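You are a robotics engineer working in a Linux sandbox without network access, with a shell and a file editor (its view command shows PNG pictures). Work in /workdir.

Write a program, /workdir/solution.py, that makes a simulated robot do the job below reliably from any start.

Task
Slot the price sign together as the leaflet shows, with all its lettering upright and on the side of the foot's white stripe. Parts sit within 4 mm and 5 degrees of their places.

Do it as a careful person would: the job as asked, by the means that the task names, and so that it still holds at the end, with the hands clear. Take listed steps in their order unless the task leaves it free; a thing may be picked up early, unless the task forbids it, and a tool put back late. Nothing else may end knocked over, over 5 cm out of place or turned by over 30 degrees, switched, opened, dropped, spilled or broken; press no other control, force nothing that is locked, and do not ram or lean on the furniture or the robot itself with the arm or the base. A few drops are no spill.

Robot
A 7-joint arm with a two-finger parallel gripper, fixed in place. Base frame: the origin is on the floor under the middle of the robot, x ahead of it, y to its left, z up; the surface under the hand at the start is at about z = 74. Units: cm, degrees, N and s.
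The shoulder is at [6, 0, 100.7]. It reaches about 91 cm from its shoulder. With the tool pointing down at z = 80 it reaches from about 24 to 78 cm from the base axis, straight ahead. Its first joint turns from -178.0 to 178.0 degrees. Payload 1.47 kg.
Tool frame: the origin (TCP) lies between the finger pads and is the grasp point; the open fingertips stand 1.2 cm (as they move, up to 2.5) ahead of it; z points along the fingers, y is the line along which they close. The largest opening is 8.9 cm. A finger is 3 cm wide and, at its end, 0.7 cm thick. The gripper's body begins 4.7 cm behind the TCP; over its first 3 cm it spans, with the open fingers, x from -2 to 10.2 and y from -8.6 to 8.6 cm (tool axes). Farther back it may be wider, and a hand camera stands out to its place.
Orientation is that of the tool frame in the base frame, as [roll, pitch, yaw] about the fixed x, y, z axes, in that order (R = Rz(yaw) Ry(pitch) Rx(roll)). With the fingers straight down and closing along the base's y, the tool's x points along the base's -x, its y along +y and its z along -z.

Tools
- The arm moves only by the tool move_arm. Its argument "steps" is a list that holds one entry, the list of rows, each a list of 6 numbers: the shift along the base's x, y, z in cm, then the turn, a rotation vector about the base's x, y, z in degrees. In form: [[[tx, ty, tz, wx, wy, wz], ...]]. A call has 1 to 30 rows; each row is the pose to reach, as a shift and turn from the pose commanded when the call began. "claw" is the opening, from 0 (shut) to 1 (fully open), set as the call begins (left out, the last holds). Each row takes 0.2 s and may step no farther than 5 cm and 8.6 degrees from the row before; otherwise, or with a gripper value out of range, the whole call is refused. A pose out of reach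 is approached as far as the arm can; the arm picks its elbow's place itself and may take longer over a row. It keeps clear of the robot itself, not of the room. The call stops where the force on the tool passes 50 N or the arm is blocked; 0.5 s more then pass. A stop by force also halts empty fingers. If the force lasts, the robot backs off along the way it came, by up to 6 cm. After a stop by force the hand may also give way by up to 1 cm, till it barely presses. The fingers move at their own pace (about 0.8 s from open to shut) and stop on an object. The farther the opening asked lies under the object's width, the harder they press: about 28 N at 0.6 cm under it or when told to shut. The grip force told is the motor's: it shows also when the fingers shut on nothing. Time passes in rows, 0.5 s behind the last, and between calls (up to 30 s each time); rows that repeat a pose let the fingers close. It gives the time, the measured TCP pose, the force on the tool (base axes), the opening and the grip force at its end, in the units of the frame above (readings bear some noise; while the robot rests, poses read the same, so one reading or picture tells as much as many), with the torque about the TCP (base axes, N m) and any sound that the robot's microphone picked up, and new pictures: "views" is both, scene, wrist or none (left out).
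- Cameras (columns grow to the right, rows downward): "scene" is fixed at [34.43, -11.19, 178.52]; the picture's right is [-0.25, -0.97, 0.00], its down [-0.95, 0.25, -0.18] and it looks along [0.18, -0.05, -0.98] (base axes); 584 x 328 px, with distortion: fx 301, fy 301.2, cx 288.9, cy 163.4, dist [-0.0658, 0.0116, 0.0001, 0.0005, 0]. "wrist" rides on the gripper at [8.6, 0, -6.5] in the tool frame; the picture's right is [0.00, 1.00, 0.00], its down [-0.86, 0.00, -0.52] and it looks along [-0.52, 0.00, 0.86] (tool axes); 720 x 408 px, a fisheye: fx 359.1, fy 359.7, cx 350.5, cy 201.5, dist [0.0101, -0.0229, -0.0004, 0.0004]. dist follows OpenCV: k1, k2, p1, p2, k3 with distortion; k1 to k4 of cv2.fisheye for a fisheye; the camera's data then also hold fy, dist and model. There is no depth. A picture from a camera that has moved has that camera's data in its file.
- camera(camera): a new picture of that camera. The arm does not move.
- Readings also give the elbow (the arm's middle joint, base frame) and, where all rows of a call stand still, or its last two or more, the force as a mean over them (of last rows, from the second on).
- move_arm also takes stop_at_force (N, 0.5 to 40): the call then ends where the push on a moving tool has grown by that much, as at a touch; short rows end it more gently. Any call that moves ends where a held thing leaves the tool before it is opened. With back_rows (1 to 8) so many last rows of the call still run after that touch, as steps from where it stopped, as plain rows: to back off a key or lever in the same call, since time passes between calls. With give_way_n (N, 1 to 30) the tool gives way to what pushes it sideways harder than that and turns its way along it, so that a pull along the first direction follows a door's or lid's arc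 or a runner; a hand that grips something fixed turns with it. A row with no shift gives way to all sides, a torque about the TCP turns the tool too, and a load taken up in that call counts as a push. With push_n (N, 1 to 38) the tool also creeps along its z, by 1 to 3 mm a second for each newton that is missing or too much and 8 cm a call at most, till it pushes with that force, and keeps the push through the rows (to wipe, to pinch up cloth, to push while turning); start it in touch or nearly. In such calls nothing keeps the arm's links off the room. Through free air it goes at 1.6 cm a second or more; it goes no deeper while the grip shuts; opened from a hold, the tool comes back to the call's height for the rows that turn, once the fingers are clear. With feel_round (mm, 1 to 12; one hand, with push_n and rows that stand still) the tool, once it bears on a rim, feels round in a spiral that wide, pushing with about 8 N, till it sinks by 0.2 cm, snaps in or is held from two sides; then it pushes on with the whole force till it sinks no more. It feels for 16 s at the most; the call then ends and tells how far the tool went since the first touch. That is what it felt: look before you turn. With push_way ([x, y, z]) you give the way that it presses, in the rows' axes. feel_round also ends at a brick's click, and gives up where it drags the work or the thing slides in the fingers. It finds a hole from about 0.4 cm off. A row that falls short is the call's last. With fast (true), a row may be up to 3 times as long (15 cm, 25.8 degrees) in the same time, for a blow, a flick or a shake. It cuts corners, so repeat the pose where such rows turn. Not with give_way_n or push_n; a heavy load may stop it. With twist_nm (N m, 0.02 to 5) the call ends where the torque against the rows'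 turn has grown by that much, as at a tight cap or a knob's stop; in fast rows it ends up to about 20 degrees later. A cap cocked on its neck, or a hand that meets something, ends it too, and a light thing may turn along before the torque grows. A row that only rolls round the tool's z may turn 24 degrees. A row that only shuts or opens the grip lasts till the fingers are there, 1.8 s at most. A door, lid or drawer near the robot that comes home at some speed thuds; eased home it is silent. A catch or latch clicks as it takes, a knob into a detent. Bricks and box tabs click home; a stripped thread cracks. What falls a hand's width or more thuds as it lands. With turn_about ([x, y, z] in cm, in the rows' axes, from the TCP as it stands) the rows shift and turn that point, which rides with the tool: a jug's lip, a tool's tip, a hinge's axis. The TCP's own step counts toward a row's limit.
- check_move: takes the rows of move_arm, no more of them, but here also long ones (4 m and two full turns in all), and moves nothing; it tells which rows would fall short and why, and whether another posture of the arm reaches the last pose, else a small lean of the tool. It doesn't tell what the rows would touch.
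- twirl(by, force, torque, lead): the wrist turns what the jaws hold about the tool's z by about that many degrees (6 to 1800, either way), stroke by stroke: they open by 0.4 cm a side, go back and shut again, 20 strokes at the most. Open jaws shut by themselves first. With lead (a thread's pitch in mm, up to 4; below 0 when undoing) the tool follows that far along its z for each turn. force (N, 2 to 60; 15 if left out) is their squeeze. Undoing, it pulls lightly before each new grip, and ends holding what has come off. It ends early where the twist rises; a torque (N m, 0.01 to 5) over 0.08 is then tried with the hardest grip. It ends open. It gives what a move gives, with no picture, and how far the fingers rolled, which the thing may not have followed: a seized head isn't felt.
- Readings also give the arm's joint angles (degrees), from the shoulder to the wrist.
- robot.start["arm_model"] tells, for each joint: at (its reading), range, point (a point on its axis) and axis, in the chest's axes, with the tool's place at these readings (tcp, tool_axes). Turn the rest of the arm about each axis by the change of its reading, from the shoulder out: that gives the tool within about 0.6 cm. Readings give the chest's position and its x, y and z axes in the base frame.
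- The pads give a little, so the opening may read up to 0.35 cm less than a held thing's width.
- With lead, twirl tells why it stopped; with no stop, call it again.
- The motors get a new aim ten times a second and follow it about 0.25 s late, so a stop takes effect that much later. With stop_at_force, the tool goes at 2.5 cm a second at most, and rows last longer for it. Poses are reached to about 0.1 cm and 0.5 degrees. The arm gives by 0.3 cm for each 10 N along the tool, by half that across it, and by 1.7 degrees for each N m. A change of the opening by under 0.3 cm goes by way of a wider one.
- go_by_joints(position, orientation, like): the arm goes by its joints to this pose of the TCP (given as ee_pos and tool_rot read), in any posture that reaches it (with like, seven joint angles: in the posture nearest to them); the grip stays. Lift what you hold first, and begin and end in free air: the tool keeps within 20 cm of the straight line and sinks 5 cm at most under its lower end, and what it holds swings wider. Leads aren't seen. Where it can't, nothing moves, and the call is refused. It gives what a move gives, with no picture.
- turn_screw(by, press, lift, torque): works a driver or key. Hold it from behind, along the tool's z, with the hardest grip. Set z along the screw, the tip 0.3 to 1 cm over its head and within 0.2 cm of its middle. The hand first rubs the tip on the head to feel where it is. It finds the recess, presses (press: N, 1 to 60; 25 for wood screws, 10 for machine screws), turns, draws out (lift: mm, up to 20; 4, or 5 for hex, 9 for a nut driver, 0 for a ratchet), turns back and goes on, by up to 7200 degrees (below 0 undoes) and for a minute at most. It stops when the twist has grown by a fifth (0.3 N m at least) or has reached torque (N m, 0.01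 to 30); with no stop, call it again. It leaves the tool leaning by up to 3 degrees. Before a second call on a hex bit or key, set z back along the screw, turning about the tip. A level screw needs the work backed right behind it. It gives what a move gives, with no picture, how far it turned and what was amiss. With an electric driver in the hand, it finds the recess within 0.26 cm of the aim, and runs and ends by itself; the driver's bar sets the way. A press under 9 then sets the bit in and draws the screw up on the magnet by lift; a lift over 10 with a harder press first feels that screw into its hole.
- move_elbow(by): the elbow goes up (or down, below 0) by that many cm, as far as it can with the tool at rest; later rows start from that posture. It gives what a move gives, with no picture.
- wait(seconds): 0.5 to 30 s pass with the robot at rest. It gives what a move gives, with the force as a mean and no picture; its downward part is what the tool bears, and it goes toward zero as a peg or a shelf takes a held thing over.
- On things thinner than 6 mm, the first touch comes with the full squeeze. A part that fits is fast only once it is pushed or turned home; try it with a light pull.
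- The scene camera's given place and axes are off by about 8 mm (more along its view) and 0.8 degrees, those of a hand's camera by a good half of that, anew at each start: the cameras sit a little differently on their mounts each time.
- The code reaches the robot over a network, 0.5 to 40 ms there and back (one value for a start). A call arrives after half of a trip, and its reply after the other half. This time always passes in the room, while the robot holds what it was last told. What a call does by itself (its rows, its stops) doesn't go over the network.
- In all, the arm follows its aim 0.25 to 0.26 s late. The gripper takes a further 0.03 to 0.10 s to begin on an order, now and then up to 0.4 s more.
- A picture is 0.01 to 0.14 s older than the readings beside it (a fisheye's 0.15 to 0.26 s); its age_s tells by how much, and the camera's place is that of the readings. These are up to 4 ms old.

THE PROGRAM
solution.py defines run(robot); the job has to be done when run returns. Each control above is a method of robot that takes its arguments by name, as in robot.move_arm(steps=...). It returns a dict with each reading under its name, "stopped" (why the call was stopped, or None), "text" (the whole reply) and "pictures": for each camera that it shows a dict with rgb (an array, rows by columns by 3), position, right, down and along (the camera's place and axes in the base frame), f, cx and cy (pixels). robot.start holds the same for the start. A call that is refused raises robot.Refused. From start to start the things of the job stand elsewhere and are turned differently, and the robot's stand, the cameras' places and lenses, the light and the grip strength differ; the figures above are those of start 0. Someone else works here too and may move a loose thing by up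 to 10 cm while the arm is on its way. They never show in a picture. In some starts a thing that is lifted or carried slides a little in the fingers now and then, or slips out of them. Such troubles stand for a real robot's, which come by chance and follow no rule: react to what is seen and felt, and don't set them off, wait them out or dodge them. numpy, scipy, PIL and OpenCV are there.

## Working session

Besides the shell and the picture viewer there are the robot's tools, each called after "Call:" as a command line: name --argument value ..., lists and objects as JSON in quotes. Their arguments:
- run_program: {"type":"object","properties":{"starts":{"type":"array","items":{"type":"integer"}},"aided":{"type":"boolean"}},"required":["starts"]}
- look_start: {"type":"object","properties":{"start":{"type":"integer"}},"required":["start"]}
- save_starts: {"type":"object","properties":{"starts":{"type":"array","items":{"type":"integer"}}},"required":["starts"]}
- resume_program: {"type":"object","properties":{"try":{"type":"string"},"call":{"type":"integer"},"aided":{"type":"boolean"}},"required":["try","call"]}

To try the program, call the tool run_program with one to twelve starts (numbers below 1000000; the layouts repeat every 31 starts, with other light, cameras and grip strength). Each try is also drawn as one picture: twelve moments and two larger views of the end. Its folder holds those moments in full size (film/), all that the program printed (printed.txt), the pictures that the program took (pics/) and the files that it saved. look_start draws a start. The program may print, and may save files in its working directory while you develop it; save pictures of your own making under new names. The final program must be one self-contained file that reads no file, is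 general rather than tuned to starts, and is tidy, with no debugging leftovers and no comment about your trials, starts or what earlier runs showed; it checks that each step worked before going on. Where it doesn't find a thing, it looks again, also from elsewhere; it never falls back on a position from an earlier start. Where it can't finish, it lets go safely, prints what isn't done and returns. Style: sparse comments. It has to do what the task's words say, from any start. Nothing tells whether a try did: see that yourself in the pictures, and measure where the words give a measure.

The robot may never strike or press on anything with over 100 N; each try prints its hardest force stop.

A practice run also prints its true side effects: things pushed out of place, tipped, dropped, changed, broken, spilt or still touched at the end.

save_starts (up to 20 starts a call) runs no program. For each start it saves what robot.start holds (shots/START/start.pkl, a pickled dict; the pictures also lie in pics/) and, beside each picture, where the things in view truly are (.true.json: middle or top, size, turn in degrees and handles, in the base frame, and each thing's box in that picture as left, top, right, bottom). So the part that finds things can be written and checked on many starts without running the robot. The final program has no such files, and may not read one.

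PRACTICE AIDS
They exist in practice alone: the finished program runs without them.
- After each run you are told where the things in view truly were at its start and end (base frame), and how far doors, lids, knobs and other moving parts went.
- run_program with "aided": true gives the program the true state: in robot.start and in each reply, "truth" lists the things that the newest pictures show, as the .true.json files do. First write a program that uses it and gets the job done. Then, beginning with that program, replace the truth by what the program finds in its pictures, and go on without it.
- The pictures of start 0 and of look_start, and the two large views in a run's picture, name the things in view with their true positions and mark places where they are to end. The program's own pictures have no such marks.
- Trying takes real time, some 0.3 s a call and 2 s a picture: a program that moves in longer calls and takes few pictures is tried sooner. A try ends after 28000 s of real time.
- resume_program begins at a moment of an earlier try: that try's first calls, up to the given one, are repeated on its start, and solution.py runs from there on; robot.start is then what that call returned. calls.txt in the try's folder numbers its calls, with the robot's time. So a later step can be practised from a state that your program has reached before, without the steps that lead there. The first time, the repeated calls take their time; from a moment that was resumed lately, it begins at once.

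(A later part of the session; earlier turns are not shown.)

View /workdir/v/b.png

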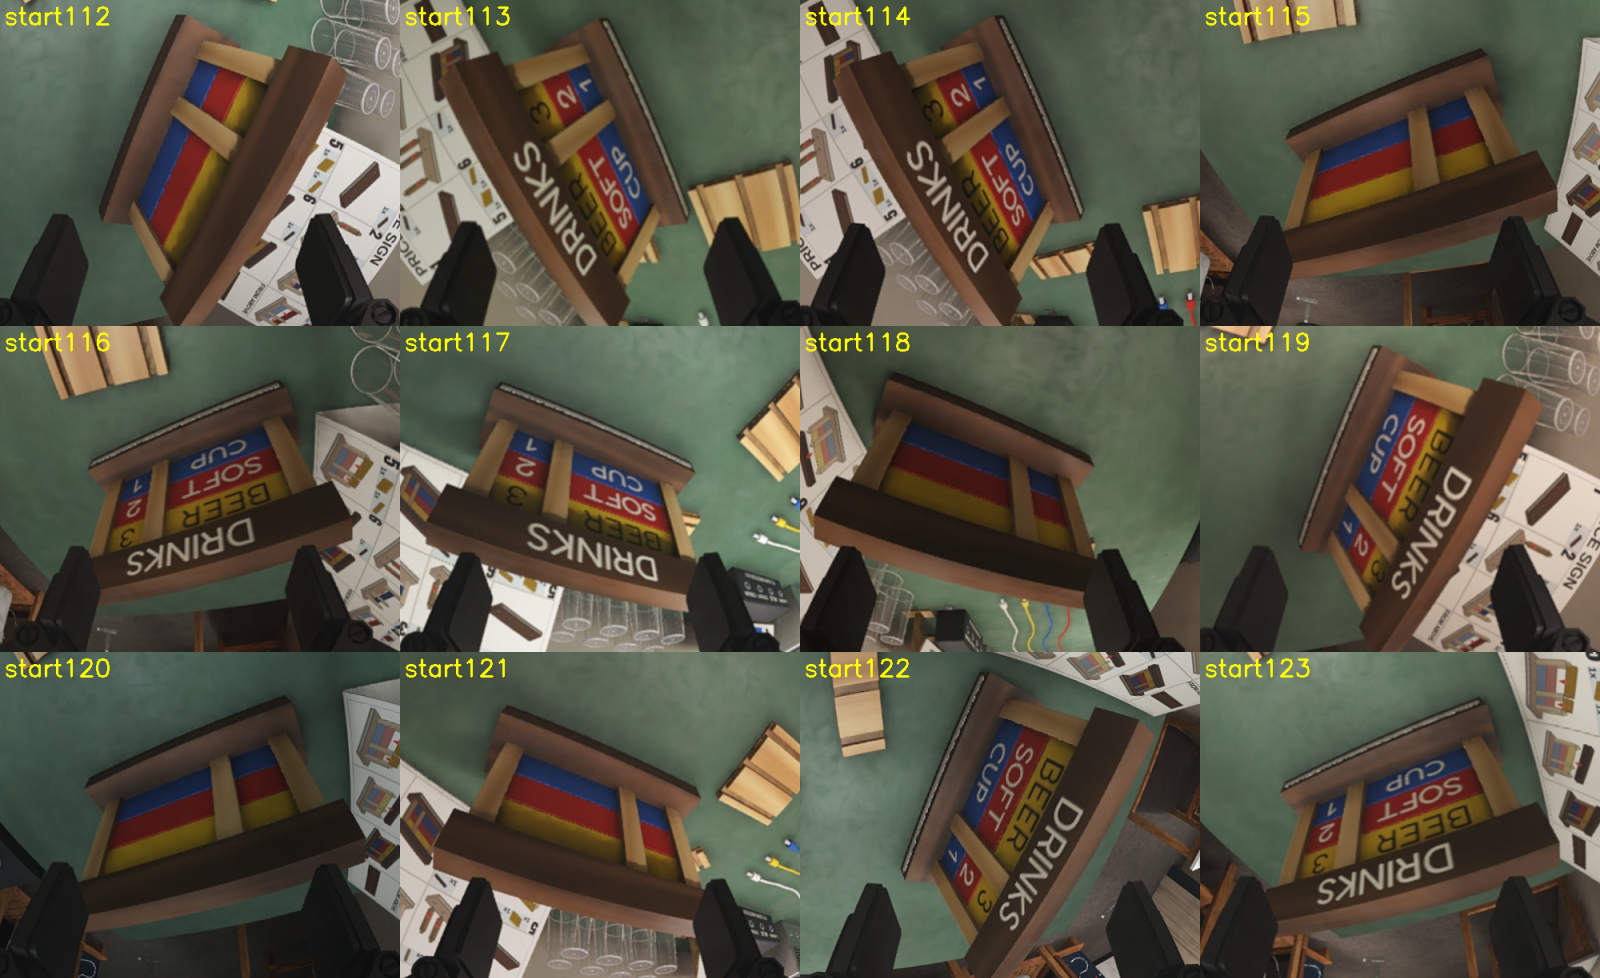

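View /workdir/v/a.png

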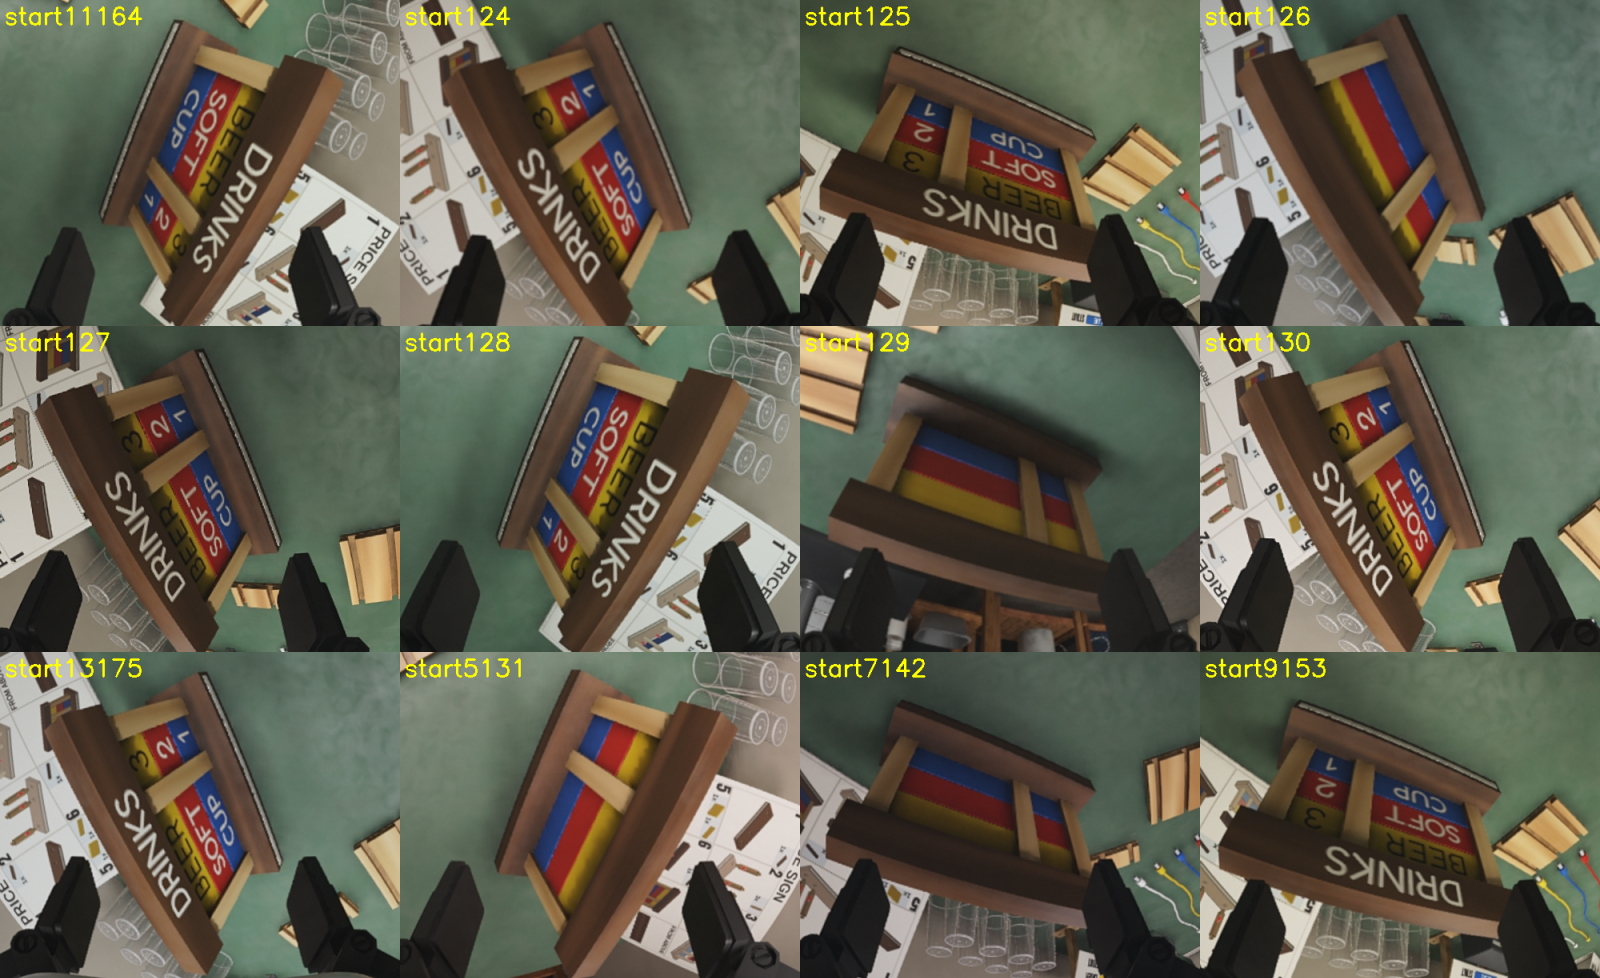

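```bash
cd /workdir; wc -l src/*; sed -n 1,620p solution.py
```

```text
  146 src/a_geom.py
  225 src/b_view.py
  151 src/c_search.py
  249 src/d_arm.py
  221 src/e_scene.py
  299 src/f_plan.py
  553 src/g_job.py
 1844 total
"""Slot the price sign together: uprights, then blue, red and yellow slats, then the header.

Parts are found with the wrist camera by fitting their edges. Poses are 4x4 matrices in cm.
A part's x runs along the sign, its z is up and its lettering (or stripe) faces its -y.
"""
import contextlib
import functools
import itertools
from collections import namedtuple

import cv2
import numpy as np
from numpy.linalg import inv, norm
from scipy.spatial.transform import Rotation


class Trouble(Exception):
    """A step did not work out."""


class Bump(Trouble):
    """The hand, or what it holds, came down on something."""


def shift(x=0.0, y=0.0, z=0.0):
    pose = np.eye(4)
    pose[:3, 3] = x, y, z
    return pose


def spin(vector):
    pose = np.eye(4)
    pose[:3, :3] = Rotation.from_rotvec(vector, degrees=True).as_matrix()
    return pose


def turn(axis, degrees):
    return spin(np.eye(3)["xyz".index(axis)] * degrees)


def apply(pose, points):
    return points @ pose[:3, :3].T + pose[:3, 3]


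def placed(pose, position):
    pose = pose.copy()
    pose[:3, 3] = position
    return pose


def turn_between(a, b):
    return Rotation.from_matrix(b[:3, :3] @ a[:3, :3].T).as_rotvec(degrees=True)


def apart(a, b):
    return norm(a[:3, 3] - b[:3, 3]), norm(turn_between(a, b))


def between(a, b, share):
    return placed(spin(turn_between(a, b) * share) @ a, a[:3, 3] + (b - a)[:3, 3] * share)


def heading_of(vector):
    return np.degrees(np.arctan2(vector[1], vector[0]))


def grid(*axes):
    return np.stack(np.meshgrid(*axes, indexing="ij"), -1).reshape(-1, len(axes))


def first(count, things):
    return list(itertools.islice(things, count))


def box_corners(half):
    return grid(*[(-h, h) for h in half])


def passage(starts, ways, half):
    """Where lines enter and leave a box round the origin, in lengths of their ways."""
    one, two = (-np.array(half) - starts) / (ways + 1e-9), (np.array(half) - starts) / (ways + 1e-9)
    return np.minimum(one, two).max(-1), np.maximum(one, two).min(-1)


ALONE, DOWN, ABOUT = np.eye(4), turn("y", 180), turn("z", 180)
LOOKALIKES = (ALONE, ABOUT, DOWN, ABOUT @ DOWN)


class Shape:
    """A box, perhaps with a chamfered tenon at each end, and sample points along its edges."""

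    def __init__(self, colour, half, step, tenon=None):
        self.colour, self.half = colour, np.array(half)
        self.boxes = [self.half]
        self.edges = self.box_edges(self.half, step)
        if tenon:
            stem, tip = np.array(tenon) - [0, 0, 0.3], np.array(tenon) - [0.17, 0.17, 0]
            self.boxes += [stem, tip]
            body, stem, tip = self.edges, self.box_edges(stem, step), self.box_edges(tip, step / 1.5)
            self.edges = np.vstack([body[(body[:, 1, 1] == 0) | (abs(body[:, 0, 1]) > 0.65)],
                                    stem[(stem[:, 1, 2] == 1) & (abs(stem[:, 0, 2]) > half[2] + 0.1)],
                                    tip[tip[:, 1, 2] == 0]])
        self.corners = np.vstack([box_corners(box) for box in self.boxes])
        self.lengthwise = ALONE if tenon else turn("y", 90)
        self.at_rest = turn("x", 90) if tenon else ALONE

    @staticmethod
    def box_edges(half, step):
        """Rows of point, direction and the normals of the two faces that meet there."""
        samples = []
        for axis, a, b in itertools.product(range(3), (-1, 1), (-1, 1)):
            along, one, two = np.roll(np.eye(3), -axis, 0)
            for s in np.linspace(0.15 - half[axis], half[axis] - 0.15, max(4, int(2 * half[axis] / step))):
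                samples.append([along * s + (one * a + two * b) * half, along, one * a, two * b])
        return np.array(samples)


FOOT = Shape("wood", (14.5, 4.5, 1.4), 0.5)
UPRIGHT, PALE_UPRIGHT = (Shape(colour, (1.2, 1.1, 7.0), 0.25, tenon=(0.6, 0.8, 8.9)) for colour in ("wood", "pine"))
HEADER = Shape("wood", (14.0, 1.5, 2.25), 0.4)
SLAT_HALVES = {"name": (7.05, 0.4, 2.3), "price": (3.05, 0.4, 2.3)}
RESTS = {"name": Shape("wood", (6.45, 7.2, 0.8), 0.3), "price": Shape("wood", (2.45, 7.2, 0.8), 0.3)}
SLOT_PITCH, SLOT_FLOOR = 5.5, 0.6
MORTISES = (-11.5, 4.0, 11.5)
BAYS = {"name": -3.75, "price": 7.75}
ROWS = ("blue", "red", "yellow")
TENON = 1.9
TABLE, CLUTTER = 74.0, 21.5
EYE = shift(8.6, 0.0, -6.5) @ turn("y", -31)


def finger_reach(opening):
    return 1.2 + 1.3 * np.sqrt(max(0.0, 1 - (opening / 8.9) ** 2))


def finger_drop(opening, lean):
    """How far below the TCP the fingers end when the hand leans by this angle."""
    return finger_reach(opening) * np.cos(np.radians(lean)) + 1.5 * abs(np.sin(np.radians(lean)))


def finger_boxes(tool, opening):
    tip, boxes = finger_reach(opening), []
    for side in (-1, 1):
        boxes.append((tool @ shift(0, side * (opening / 2 + 0.6), tip / 2 - 1.4), (1.65, 0.6, tip / 2 + 1.6)))
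        boxes.append((tool @ shift(0, side * (opening / 2 + 1.7), -3.9), (1.9, 1.6, 3.1)))
    return boxes + [(tool @ shift(0, 0, -7.2), (2.4, 8.0, 2.8))]


class Camera:
    """What is learnt about the wrist camera and the table: mount error, colour cast, height."""

    def __init__(self):
        self.offset, self.mount = None, np.eye(4)
        self.table = TABLE
        self.cast = None
        self.back = np.full(len(AREA_Y), 78.0)


class View:
    def __init__(self, camera, picture, tool, opening):
        self.camera, self.tool, self.opening = camera, tool, opening
        self.rgb = picture["rgb"].astype(np.float32)
        if camera.offset is None:
            camera.offset = apply(inv(tool), picture["position"])
        self.nominal = shift(*apply(tool, camera.offset))
        axes = np.array([picture["right"], picture["down"], picture["along"]]).T
        self.nominal[:3, :3] = Rotation.from_matrix(axes).as_matrix()
        self.focal = np.array([picture["f"], picture["fy"]])
        self.middle = np.array([picture["cx"], picture["cy"]])
        self.distortion = np.r_[picture["dist"][3::-1], 1.0]
        self.maps = {}

    @property
    def pose(self):
        return self.nominal @ self.camera.mount

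    def project(self, points):
        local = apply(inv(self.pose), points)
        radius = np.hypot(local[..., 0], local[..., 1]) + 1e-9
        angle = np.arctan2(radius, local[..., 2])
        bent = angle * np.polyval(self.distortion, np.minimum(angle, 1.3) ** 2)
        return local[..., :2] * (bent / radius)[..., None] * self.focal + self.middle

    def slope(self, points, normals):
        """Pixels that an edge moves along its normal for each cm that its point moves."""
        moved = self.project(points[:, None] + np.eye(3) * 0.01) - self.project(points)[:, None]
        return (moved * normals[:, None]).sum(2) / 0.01

    def sees(self, points, boxes=()):
        pixels = self.project(points)
        size = np.array(self.rgb.shape[1::-1])
        seen = ((pixels > 3) & (pixels < size - 4)).all(1)
        seen &= norm((pixels - self.middle) / self.focal, axis=1) < 0.97
        for pose, half in finger_boxes(self.tool, self.opening) + list(boxes):
            starts = apply(inv(pose), points)
            rays = apply(inv(pose), self.pose[:3, 3]) - starts
            enter, leave = passage(starts, rays, half)
            seen &= (np.minimum(leave, 1) - np.maximum(enter, 0)) * norm(rays, axis=1) < 0.05
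        return seen

    def tones(self):
        """Log red/green, log blue/green and log green."""
        if "tones" not in self.maps:
            red, green, blue = cv2.split(np.log(cv2.GaussianBlur(self.rgb, (0, 0), 0.8) + 5))
            self.maps["tones"] = cv2.merge([red - green, blue - green, green])
        return self.maps["tones"]

    def likeness(self, colour):
        """How much each pixel looks like this colour, from 0 to 1. Pine is the paler of the two woods."""
        if colour not in self.maps:
            red, blue, green = cv2.split(self.tones() - self.camera.cast)
            wood = np.minimum.reduce([(red - 0.6 * blue - 0.15) * 5, (red - 0.13) * 6, (0.85 - red) * 3, (blue + 0.6) * 3])
            margin = {
                "wood": wood,
                "pine": np.minimum(wood, (0.33 - red - blue + 0.15 * green) * 5),
                "red": (red + 0.7 * np.minimum(blue, 0) - 0.62) * 2.5,
                "yellow": (-blue - np.maximum(red, 0.22) - 0.02) * 4,
                "blue": (blue - 0.6 * np.maximum(red, 0) - 0.21) * 3,
                "table": np.minimum(0.13 - red, 0.2 - abs(blue)) * 8,
            }[colour]
            if colour == "pine":
                margin = cv2.morphologyEx(margin, cv2.MORPH_OPEN, np.ones((5, 5), np.uint8))
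            self.maps[colour] = np.clip(0.5 + margin, 0, 1).astype(np.float32)
        return self.maps[colour]

    def sample(self, image, pixels):
        flat = pixels.reshape(-1, 2).astype(np.float32)
        padded = np.resize(flat, (len(flat) // 256 + 1, 256, 2))
        values = cv2.remap(image, padded, None, cv2.INTER_LINEAR, borderMode=cv2.BORDER_REPLICATE)
        return values.reshape(-1, *image.shape[2:])[:len(flat)].reshape(pixels.shape[:-1] + image.shape[2:])

    def colour_at(self, colour, points):
        return self.sample(self.likeness(colour), self.project(points))

    def find_edges(self, shape, pose, radius, boxes, outline):
        """Where the shape's edge samples lie in the picture: by its colour's outline, or by any contrast."""
        edges = shape.edges @ pose[:3, :3].T
        points = edges[:, 0] + pose[:3, 3]
        sight = self.pose[:3, 3] - points
        facing = (edges[:, 2:] * sight[:, None]).sum(2) / norm(sight, axis=1)[:, None]
        keep = (facing.max(1) > 0.06) & ((facing.min(1) < 0) | (not outline))
        keep[keep] = self.sees(points[keep], list(boxes) + [(pose, box - 0.03) for box in shape.boxes])
        edges, points = edges[keep], points[keep]
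        pixels = self.project(points)
        along = self.project(points + edges[:, 1] * 0.05) - pixels
        along /= norm(along, axis=1)[:, None] + 1e-9
        normals = along[:, ::-1] * [1, -1]
        outward = self.project(points + (edges[:, 2] + edges[:, 3]) * 0.05) - pixels
        normals *= np.where((normals * outward).sum(1) < 0, -1, 1)[:, None]

        steps = np.arange(-radius - 1.5, radius + 1.51, 0.5)
        line = pixels[:, None] + normals[:, None] * steps[:, None]
        image = self.likeness(shape.colour) if outline else self.rgb
        profile = sum(self.sample(image, line + along[:, None] * k) for k in (-1.5, 0, 1.5)) / 3
        if outline:
            strength = (profile[:, :-4] - profile[:, 4:]) / 0.15
        else:
            strength = norm(profile[:, :-4] - profile[:, 4:], axis=2) / (4 + 0.04 * profile.mean((1, 2)))[:, None]
        steps, rows = steps[2:-2], np.arange(len(points))
        peak = (strength[:, 1:-1] >= strength[:, :-2]) & (strength[:, 1:-1] > strength[:, 2:])
        merit = peak * np.sqrt(np.maximum(strength[:, 1:-1], 0)) * np.exp(-0.5 * (steps[1:-1] / radius) ** 2)
        best = merit.argmax(1) + 1
        left, top, right = (strength[rows, best + k] for k in (-1, 0, 1))
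        offset = steps[best] + np.clip(0.25 * (left - right) / (left - 2 * top + right - 1e-6), -0.5, 0.5)
        weight = np.clip(top / 3, 0, 1) * (top > 1) * peak[rows, best - 1]
        on_table = points[:, 2] < self.camera.table + 0.3
        return dict(view=self, points=shape.edges[keep, 0], pixels=pixels + normals * offset[:, None],
                    normals=normals, weight=weight, trust=np.where(on_table, 0.25, 1.0))


def misses(found, pose):
    view, points = found["view"], apply(pose, found["points"])
    miss = ((found["pixels"] - view.project(points)) * found["normals"]).sum(1)
    return miss, view.slope(points, found["normals"]), points


def motion_rows(slope, points, frame):
    """Change of each miss for a shift (cm) and turn (degrees) about and along the frame's axes."""
    arm = np.cross(points - frame[:3, 3], slope)
    return np.hstack([slope @ frame[:3, :3], np.radians(arm @ frame[:3, :3])])


def nudge(change):
    return shift(*change[:3]) @ spin(change[3:])


class Fit:
    """The pose at which rigidly joined shapes best match the edges in some views.

    pieces are (shape, pose in the whole); freedom is the spread allowed for each shift and turn
    in the axes of `axes`; reach is how far (cm) an edge may lie from where it is expected.
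    """

    def __init__(self, pieces, pose, views, freedom, reach, boxes=(), axes=None):
        self.pieces, self.views = pieces, views
        frame = placed(np.eye(4) if axes is None else axes, pose[:3, 3])
        freedom = np.array(freedom, float)
        prior = np.diag(1 / np.maximum(freedom, 1e-5) ** 2)
        change, self.pose = np.zeros(6), pose
        for stage in (reach, reach * 0.6, reach * 0.3, 0, 0):
            self.found = []
            for view, (shape, place) in itertools.product(views, pieces):
                others = [(self.pose @ p, box - 0.03) for s, p in pieces if p is not place for box in s.boxes]
                scale = view.focal[0] / norm((self.pose @ place)[:3, 3] - view.pose[:3, 3])
                radius = np.clip(round(stage * scale), 3, 40) if stage else max(2, round(0.18 * scale))
                found = view.find_edges(shape, self.pose @ place, radius, others + list(boxes), stage > 0)
                found.update(points=apply(place, found["points"]), spread=radius / 3, leeway=max(1, 0.13 * scale))
                self.found.append(found)
            for _ in range(3):
                matrix, vector = prior.copy(), -prior @ change
                for found in self.found:
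                    miss, slope, points = misses(found, self.pose)
                    rows = motion_rows(slope, points, placed(frame, self.pose[:3, 3]))
                    weight = found["weight"] * found["trust"] / (1 + (miss / found["spread"]) ** 2)
                    matrix += rows.T @ (rows * weight[:, None])
                    vector += rows.T @ (miss * weight)
                change += np.linalg.solve(matrix, vector)
                self.pose = frame @ nudge(change) @ inv(frame) @ pose
        self.change, self.strayed = change, norm(change[:3]) > 3 * reach + 0.3
        self.judge(boxes)

    def judge(self, boxes):
        """match: the least share, over the part's axes, of expected edges that were met. tint: colour agreement."""
        met, expected, tints = np.zeros(3), np.zeros(3), []
        for found in self.found:
            miss, slope, _ = misses(found, self.pose)
            share = (slope @ self.pose[:3, :3]) ** 2
            share *= (found["trust"] / (share.sum(1) + 1e-9))[:, None]
            expected += share.sum(0)
            met += share[(abs(miss) < found["leeway"]) & (found["weight"] > 0)].sum(0)
        self.seen, self.met = expected.sum(), met.sum()
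        self.match = min([self.met / (self.seen + 1e-9)] + list((met + 1) / (expected + 1)))
        for view, (shape, place) in itertools.product(self.views, self.pieces[:1]):
< truncated lines 342-355 >
...0.8) * min(self.seen, 300) ** 0.5


def calibrate(camera, sightings):
    """Adjust the camera's mount, the table's height and the poses of parts lying on it, all together."""
    count = 7 + 3 * len(sightings)
    prior = np.diag(1 / np.r_[0.6, 0.6, 1.0, 0.6, 0.6, 0.6, 1.0, np.full(count - 7, 50.0)] ** 2)
    for _ in range(4):
        so_far = np.r_[camera.mount[:3, 3], turn_between(np.eye(4), camera.mount), camera.table - TABLE]
        matrix, vector = prior.copy(), -prior @ np.r_[so_far, np.zeros(count - 7)]
        for i, (part, edges) in enumerate(sightings):
            for found in edges:
                miss, slope, points = misses(found, part.pose)
                rows = np.zeros((len(miss), count))
                rows[:, :6] = -motion_rows(slope, points, found["view"].pose)
                own = motion_rows(slope, points, shift(*part.pose[:3, 3]))
                rows[:, 6], rows[:, 7 + 3 * i:10 + 3 * i] = own[:, 2], own[:, [0, 1, 5]]
                weight = found["weight"] * found["trust"] / (1 + (miss / max(0.5, np.median(abs(miss)))) ** 2)
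                matrix += rows.T @ (rows * weight[:, None])
                vector += rows.T @ (miss * weight)
        change = np.linalg.solve(matrix, vector)
        camera.mount = camera.mount @ nudge(change[:6])
        camera.table += change[6]
        for (part, _), (x, y, yaw) in zip(sightings, change[7:].reshape(-1, 3)):
            part.pose = placed(turn("z", yaw) @ part.pose, part.pose[:3, 3] + [x, y, change[6]])


CELL = 0.4
AREA_X, AREA_Y = np.arange(22, 90, CELL), np.arange(-76, 40, CELL)
ON_TABLE, ANY_WAY = (3, 3, 0, 0, 0, 6), (2, 2, 2, 8, 8, 8)
Face = namedtuple("Face", "contrast sharpness patch")


def footprint_map(views, colour, heights, boxes=()):
    """For each table cell, how well an upright column there shows the colour in all views."""
    cells = grid(AREA_X, AREA_Y)
    total, weight = np.full(len(cells), 3e-6), np.full(len(cells), 1e-5)
    for view in views:
        columns = [np.c_[cells, np.full(len(cells), z)] for z in heights]
        trust = view.sees(columns[-1], boxes) / ((columns[-1] - view.pose[:3, 3]) ** 2).sum(1)
        total += trust * np.min([view.colour_at(colour, column) for column in columns], 0)
        weight += trust
    return (total / weight).reshape(len(AREA_X), -1).astype(np.float32)


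def blank_out(chart, boxes, margin, value):
    for pose, half in boxes:
        corners = apply(pose, box_corners(np.array(half) + margin))
        cells = np.round((corners[:, 1::-1] - [AREA_Y[0], AREA_X[0]]) / CELL).astype(np.int32)
        cv2.fillConvexPoly(chart, cv2.convexHull(cells), value)


def rectangles(chart, half, count):
    """The best places (x, y, yaw) for a rectangle on the chart, with nothing like it just around."""
    size = int((norm(half) + 2) / CELL)
    offsets = grid(*[np.arange(-size, size + 1) * CELL] * 2)
    best, yaws = np.full(chart.shape, -1.0), np.zeros(chart.shape)
    for yaw in np.arange(0, 180, 3 if max(half) > 10 else 5):
        outside = (abs(offsets @ turn("z", yaw)[:2, :2]) - half).max(1).reshape(2 * size + 1, -1)
        inner, ring = np.clip(0.5 - outside / CELL, 0, 1), (outside > 0.6) & (outside < 1.6)
        score = cv2.filter2D(chart, -1, (inner / inner.sum() - ring / ring.sum()).astype(np.float32))
        yaws[score > best] = yaw
        best = np.maximum(best, score)
    for _ in range(count):
        i, j = np.unravel_index(best.argmax(), best.shape)
        if best[i, j] < 0.2:
            return
        yield AREA_X[i], AREA_Y[j], yaws[i, j]
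        cv2.circle(best, (int(j), int(i)), int(max(2.5, max(half) / 2) / CELL), -1.0, -1)


def search(views, shape, floor, taken):
    """Fits of the shape resting as it usually does at height floor, away from the boxes already taken."""
    extent = abs(shape.at_rest[:3, :3]) @ shape.half
    top = floor + 2 * extent[2]
    chart = footprint_map(views, shape.colour, (max(floor + 0.2, top - 2.9), top - 0.2))
    blank_out(chart, [(pose, half) for pose, half in taken if pose[2, 3] + half[2] > floor + 1.2], 0.3, 0.1)
    for x, y, yaw in rectangles(chart, extent[:2], 4):
        for along in (0, TENON, -TENON) if shape is UPRIGHT else (0,):
            pose = shift(x, y, floor + extent[2]) @ turn("z", yaw) @ shape.at_rest @ shift(z=along)
            fit = Fit([(shape, ALONE)], pose, views, ON_TABLE, 1.2, taken)
            yield fit
            if fit.match > 0.65:
                break


class Traces:
    """What some views show of a shape's colour over the free table that the known parts don't account for."""

    def __init__(self, views, shape, parts, free):
        self.views, self.images, self.table = views, [], views[0].camera.table
        borders = cv2.findContours(np.uint8(free), cv2.RETR_LIST, cv2.CHAIN_APPROX_NONE)[0]
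        borders = [np.c_[AREA_X[cells[:, 0, 1]], AREA_Y[cells[:, 0, 0]], np.full(len(cells), self.table)]
                   for cells in borders if len(cells) > 60]
        for view in views:
            image = view.likeness(shape.colour) - 0.5
            mask = cv2.fillPoly(np.zeros(image.shape, np.uint8), [np.int32(view.project(b)) for b in borders], 1)
            image = np.minimum(image, mask)
            known = [(apply(part.pose, part.shape.edges[:, 0]), part.shape) for part in parts]
            known += [(apply(pose, box_corners(half)), None) for pose, half in finger_boxes(view.tool, view.opening)[:4]]
            for points, other in known:
                mask = np.zeros(image.shape, np.uint8)
                cv2.fillConvexPoly(mask, cv2.convexHull(view.project(points).astype(np.int32)), 1)
                mask = cv2.dilate(mask, np.ones((5, 5), np.uint8)) > 0
                if shape is UPRIGHT and other in (FOOT, HEADER):
                    image[mask] = np.minimum(image, view.likeness("pine") - 0.5)[mask].clip(0)
                else:
                    image[mask] = 0 if other and other.colour == shape.colour else image[mask].clip(0)
            image[[0, -1]] = image[:, [0, -1]] = 0
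            self.images.append(image)

    def votes(self, points):
        return np.array([view.sample(image, view.project(points)) for view, image in zip(self.views, self.images)])

    def at(self, points):
        votes = self.votes(points)
        return votes.mean(0) + np.minimum(votes.min(0), 0)

    def places(self, part):
        """Where to look for the part: where it was, unless it has clearly gone, and where most of its colour shows."""
        if part.last_pose is not None and self.at(apply(part.last_pose, part.shape.edges[:, 0] * 0.9)).mean() > -0.05:
            yield part.last_pose[:3, 3]
        heights = self.table + np.array([0.5, 1.5, 3, 5, 7, 10, 14, 19])
        support = self.at(grid(AREA_X, AREA_Y, heights)).reshape(len(AREA_X), len(AREA_Y), -1)
        chart = cv2.GaussianBlur(np.interp(support.max(2), (0.09, 0.22), (0, 1)), (0, 0), 2 / CELL)
        for _ in range(3):
            i, j = np.unravel_index(chart.argmax(), chart.shape)
            if chart[i, j] < 0.08:
                return
            yield np.array([AREA_X[i], AREA_Y[j], heights[support[i, j].argmax()]])
            cv2.circle(chart, (int(j), int(i)), int(10 / CELL), 0.0, -1)

    def guess(self, shape, point, random):
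        """A pose near the point at which the shape's rim lies on the colour and its body covers it, in all views."""
        rim = shape.edges[random.choice(len(shape.edges), 60), 0]
        rim -= 0.15 * np.sign(rim)
        places = point + random.uniform(-1, 1, (100000, 3)) * (shape.half.max() + 5)
        places = places[places[:, 2] > self.table]
        support = self.at(places)
        sights = [(view.pose[:3, 3], place) for view, votes in zip(self.views, self.votes(places))
                  for place in places[(support > 0.05) & (votes > 0.25)][:25]]
        eyes, aims = np.reshape(sights, (-1, 2, 3)).transpose(1, 0, 2)
        places = places[np.argsort(-support)[:1500]]
        angles = np.c_[random.choice((0, 90), (len(places), 2)), random.uniform(0, 180, len(places))]
        turns = Rotation.from_euler("xyz", angles, degrees=True)
        for spread in np.geomspace(1, 0.04, 14):
            axes = turns.as_matrix()
            offsets = rim @ axes.transpose(0, 2, 1)
            places[:, 2] = np.maximum(places[:, 2], self.table + 0.15 - offsets[..., 2].min(1))
            enter, leave = passage((eyes - places[:, None]) @ axes, (aims - eyes) @ axes, shape.corners.max(0) + 0.1)
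            scores = self.at(places[:, None] + offsets).mean(1) + 0.7 * (enter < leave).sum(1) / (len(eyes) + 1)
            best = np.tile(np.argsort(-scores)[:50], 20)
            noise = random.normal(size=(len(best), 6)) * spread * (np.arange(len(best)) >= 50)[:, None]
            places = places[best] + 2 * noise[:, :3]
            turns = Rotation.from_rotvec(noise[:, 3:] * 2.5 / shape.half.max()) * turns[best]
        return shift(*places[0]) @ spin(turns[0].as_rotvec(degrees=True))


def see_face(view, shape, pose, boxes):
    """The middle of the face on the part's -y as this view shows it; None if it doesn't show it well."""
    width = min(7.0, shape.half[0] - 1.1)
    across, heights = np.linspace(-width, width, int(20 * width) + 1), np.linspace(-1.1, 1.1, 23)
    points = apply(pose, grid(across, [-shape.half[1] - 0.01], heights))
    middle = points.mean(0)
    along, up = view.project(middle + pose[:3, [0, 2]].T) - view.project(middle)
    sharpness = abs(along[0] * up[1] - along[1] * up[0]) / max(norm(along), norm(up))
    if sharpness < 4.5 or view.sees(points, list(boxes) + [(pose, shape.half)]).mean() < 0.98:
        return None
    tone = view.sample(view.tones(), view.project(points))[:, 2].reshape(len(across), -1)
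    patch = tone - np.median(tone, 0)
    strokes = patch[5:-5, 2:] - cv2.GaussianBlur(patch[5:-5, 2:], (0, 0), 5)
    return Face(np.percentile(abs(strokes), 96), sharpness, patch)


def resemblance(patch, other):
    return cv2.matchTemplate(np.ascontiguousarray(patch), other[5:-5, 3:-3], cv2.TM_CCOEFF_NORMED).max()


@functools.lru_cache(maxsize=256)
def hand_points(opening):
    """Points on the hand in the tool frame, each standing for a ball: (points, radii)."""
    side, tip = opening / 2, finger_reach(opening)
    groups = [
        (grid((-1.15, 0, 1.15), (-side - 0.35, side + 0.35), np.linspace(0, tip - 0.35, 3)), 0.35),
        (grid((-1.15, 1.15), (-side - 1.1, side + 1.1), (tip - 1.1, tip - 2.1)), 0.35),
        (grid((-0.7, 0.7), (-side - 1.0, side + 1.0), (-1.2, -2.4)), 0.9),
        (grid((-1, 1), (-0.85 * side - 3.4, 0.85 * side + 3.4), (-4.5, -6.3)), 1.4),
        (grid((-1.7, 0, 1.7), (-3.2, 0, 3.2), (-8.6, -11, -13.5)), 2.1),
        (grid([-4.2], [0], (-9.3, -11.5)), 1.3),
        (grid((5, 7, 9), (-1, 1), (-7.6, -9.8)), 2.0),
        (grid([0], [0], np.arange(-17, -28, -2.5)), 5.0),
    ]
    return np.vstack([p for p, _ in groups]), np.concatenate([np.full(len(p), r) for p, r in groups])


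def gap_to(points, radii, boxes):
    gap = 99.0
    for pose, half in boxes:
        beyond = abs(apply(inv(pose), points)) - half
        gap = min(gap, (norm(np.maximum(beyond, 0), axis=1) + np.minimum(beyond.max(1), 0) - radii).min())
    return gap


class Arm:
    def __init__(self, robot, camera):
        self.robot, self.camera = robot, camera
        model = robot.start["arm_model"]
        self.zero, self.range = np.array(model["at"]), np.array(model["range"])
        self.pivots, self.axes = np.array(model["point"]), np.array(model["axis"])
        self.axes /= norm(self.axes, axis=1)[:, None]
        self.chest, self.home = shift(*robot.start["chest position"]), shift(*model["tcp"])
        self.chest[:3, :3], self.home[:3, :3] = np.array(robot.start["chest axes"]).T, np.array(model["tool_axes"]).T
        self.shoulder = apply(self.chest, self.pivots[1])
        self.span = norm(self.pivots[3] - self.pivots[1]) + norm(self.pivots[5] - self.pivots[3])
        self.wrist = apply(inv(self.home), self.pivots[5])
        self.load = np.zeros((0, 3))
        self.ceiling = TABLE + CLUTTER
        self.read(robot.start)
        self.aim = self.tool

    def read(self, reply):
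        self.tool = shift(*reply["ee_pos"])
        self.tool[:3, :3] = Rotation.from_euler("xyz", reply["tool_rot"], degrees=True).as_matrix()
        self.joints, self.opening = np.array(reply["joint angles"]), reply["gripper_width"]
        self.force = np.array(reply.get("mean force", reply["force"]))
        self.stopped = reply["stopped"]
        if self.stopped:
            self.aim = self.tool
        return reply

    def forward(self, joints):
        rotation, origin, pivots, axes = self.chest[:3, :3], self.chest[:3, 3], [], []
        turns = Rotation.from_rotvec(self.axes * (joints - self.zero)[:, None], degrees=True).as_matrix()
        for step, pivot, axis in zip(turns, self.pivots, self.axes):
            pivots.append(rotation @ pivot + origin)
            axes.append(rotation @ axis)
            origin, rotation = origin + rotation @ (pivot - step @ pivot), rotation @ step
        pose = shift(*origin)
        pose[:3, :3] = rotation
        return pose @ self.home, np.array(pivots), np.array(axes)

    def solve(self, tool, joints):
        for _ in range(40):
            pose, pivots, axes = self.forward(joints)
            error = np.r_[tool[:3, 3] - pose[:3, 3], np.radians(turn_between(pose, tool)) * 30]
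            if norm(error) < 0.03:
                return joints
            jacobian = np.vstack([np.cross(axes, pose[:3, 3] - pivots).T, axes.T * 30])
            step = np.degrees(jacobian.T @ np.linalg.solve(jacobian @ jacobian.T + np.eye(6), error))
            joints = np.clip(joints + step * min(1, 25 / abs(step).max()), self.range[:, 0] + 8, self.range[:, 1] - 8)
        return None

    def follow(self, joints, poses):
        """The joint angles after going through these poses; None if the arm can't."""
        for pose in poses:
            joints = None if joints is None else self.solve(pose, joints)
        return joints

    def slack(self, tool):
        """How much farther (cm) the arm could stretch at this pose."""
        local = apply(inv(tool), self.shoulder)
        return self.span - np.hypot(norm(local[:2]) - norm(self.wrist[:2]), local[2] - self.wrist[2])

    def strain(self, joints):
        middle, half = self.range.mean(1), np.ptp(self.range, axis=1) / 2
        return (2 * (((joints - middle) / half) ** 6).sum() + (joints[2] / 130) ** 2 + (joints[4] / 250) ** 2
                + 0.4 * np.exp(-(joints[5] / 18) ** 2) + 0.8 * (joints[5] < 0) + max(0, -15 - joints[1]) / 8
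                + max(0, joints[3] - 155) / 6 + max(0, 24 - joints[3]))

    def link_points(self, joints):
        pivots = self.forward(joints)[1]
        return np.vstack([np.linspace(pivots[3], pivots[5], 9), (pivots[5] + pivots[6]) / 2]), np.r_[np.full(9, 7.5), 6.0]

    def posture(self, tool, boxes=()):
```

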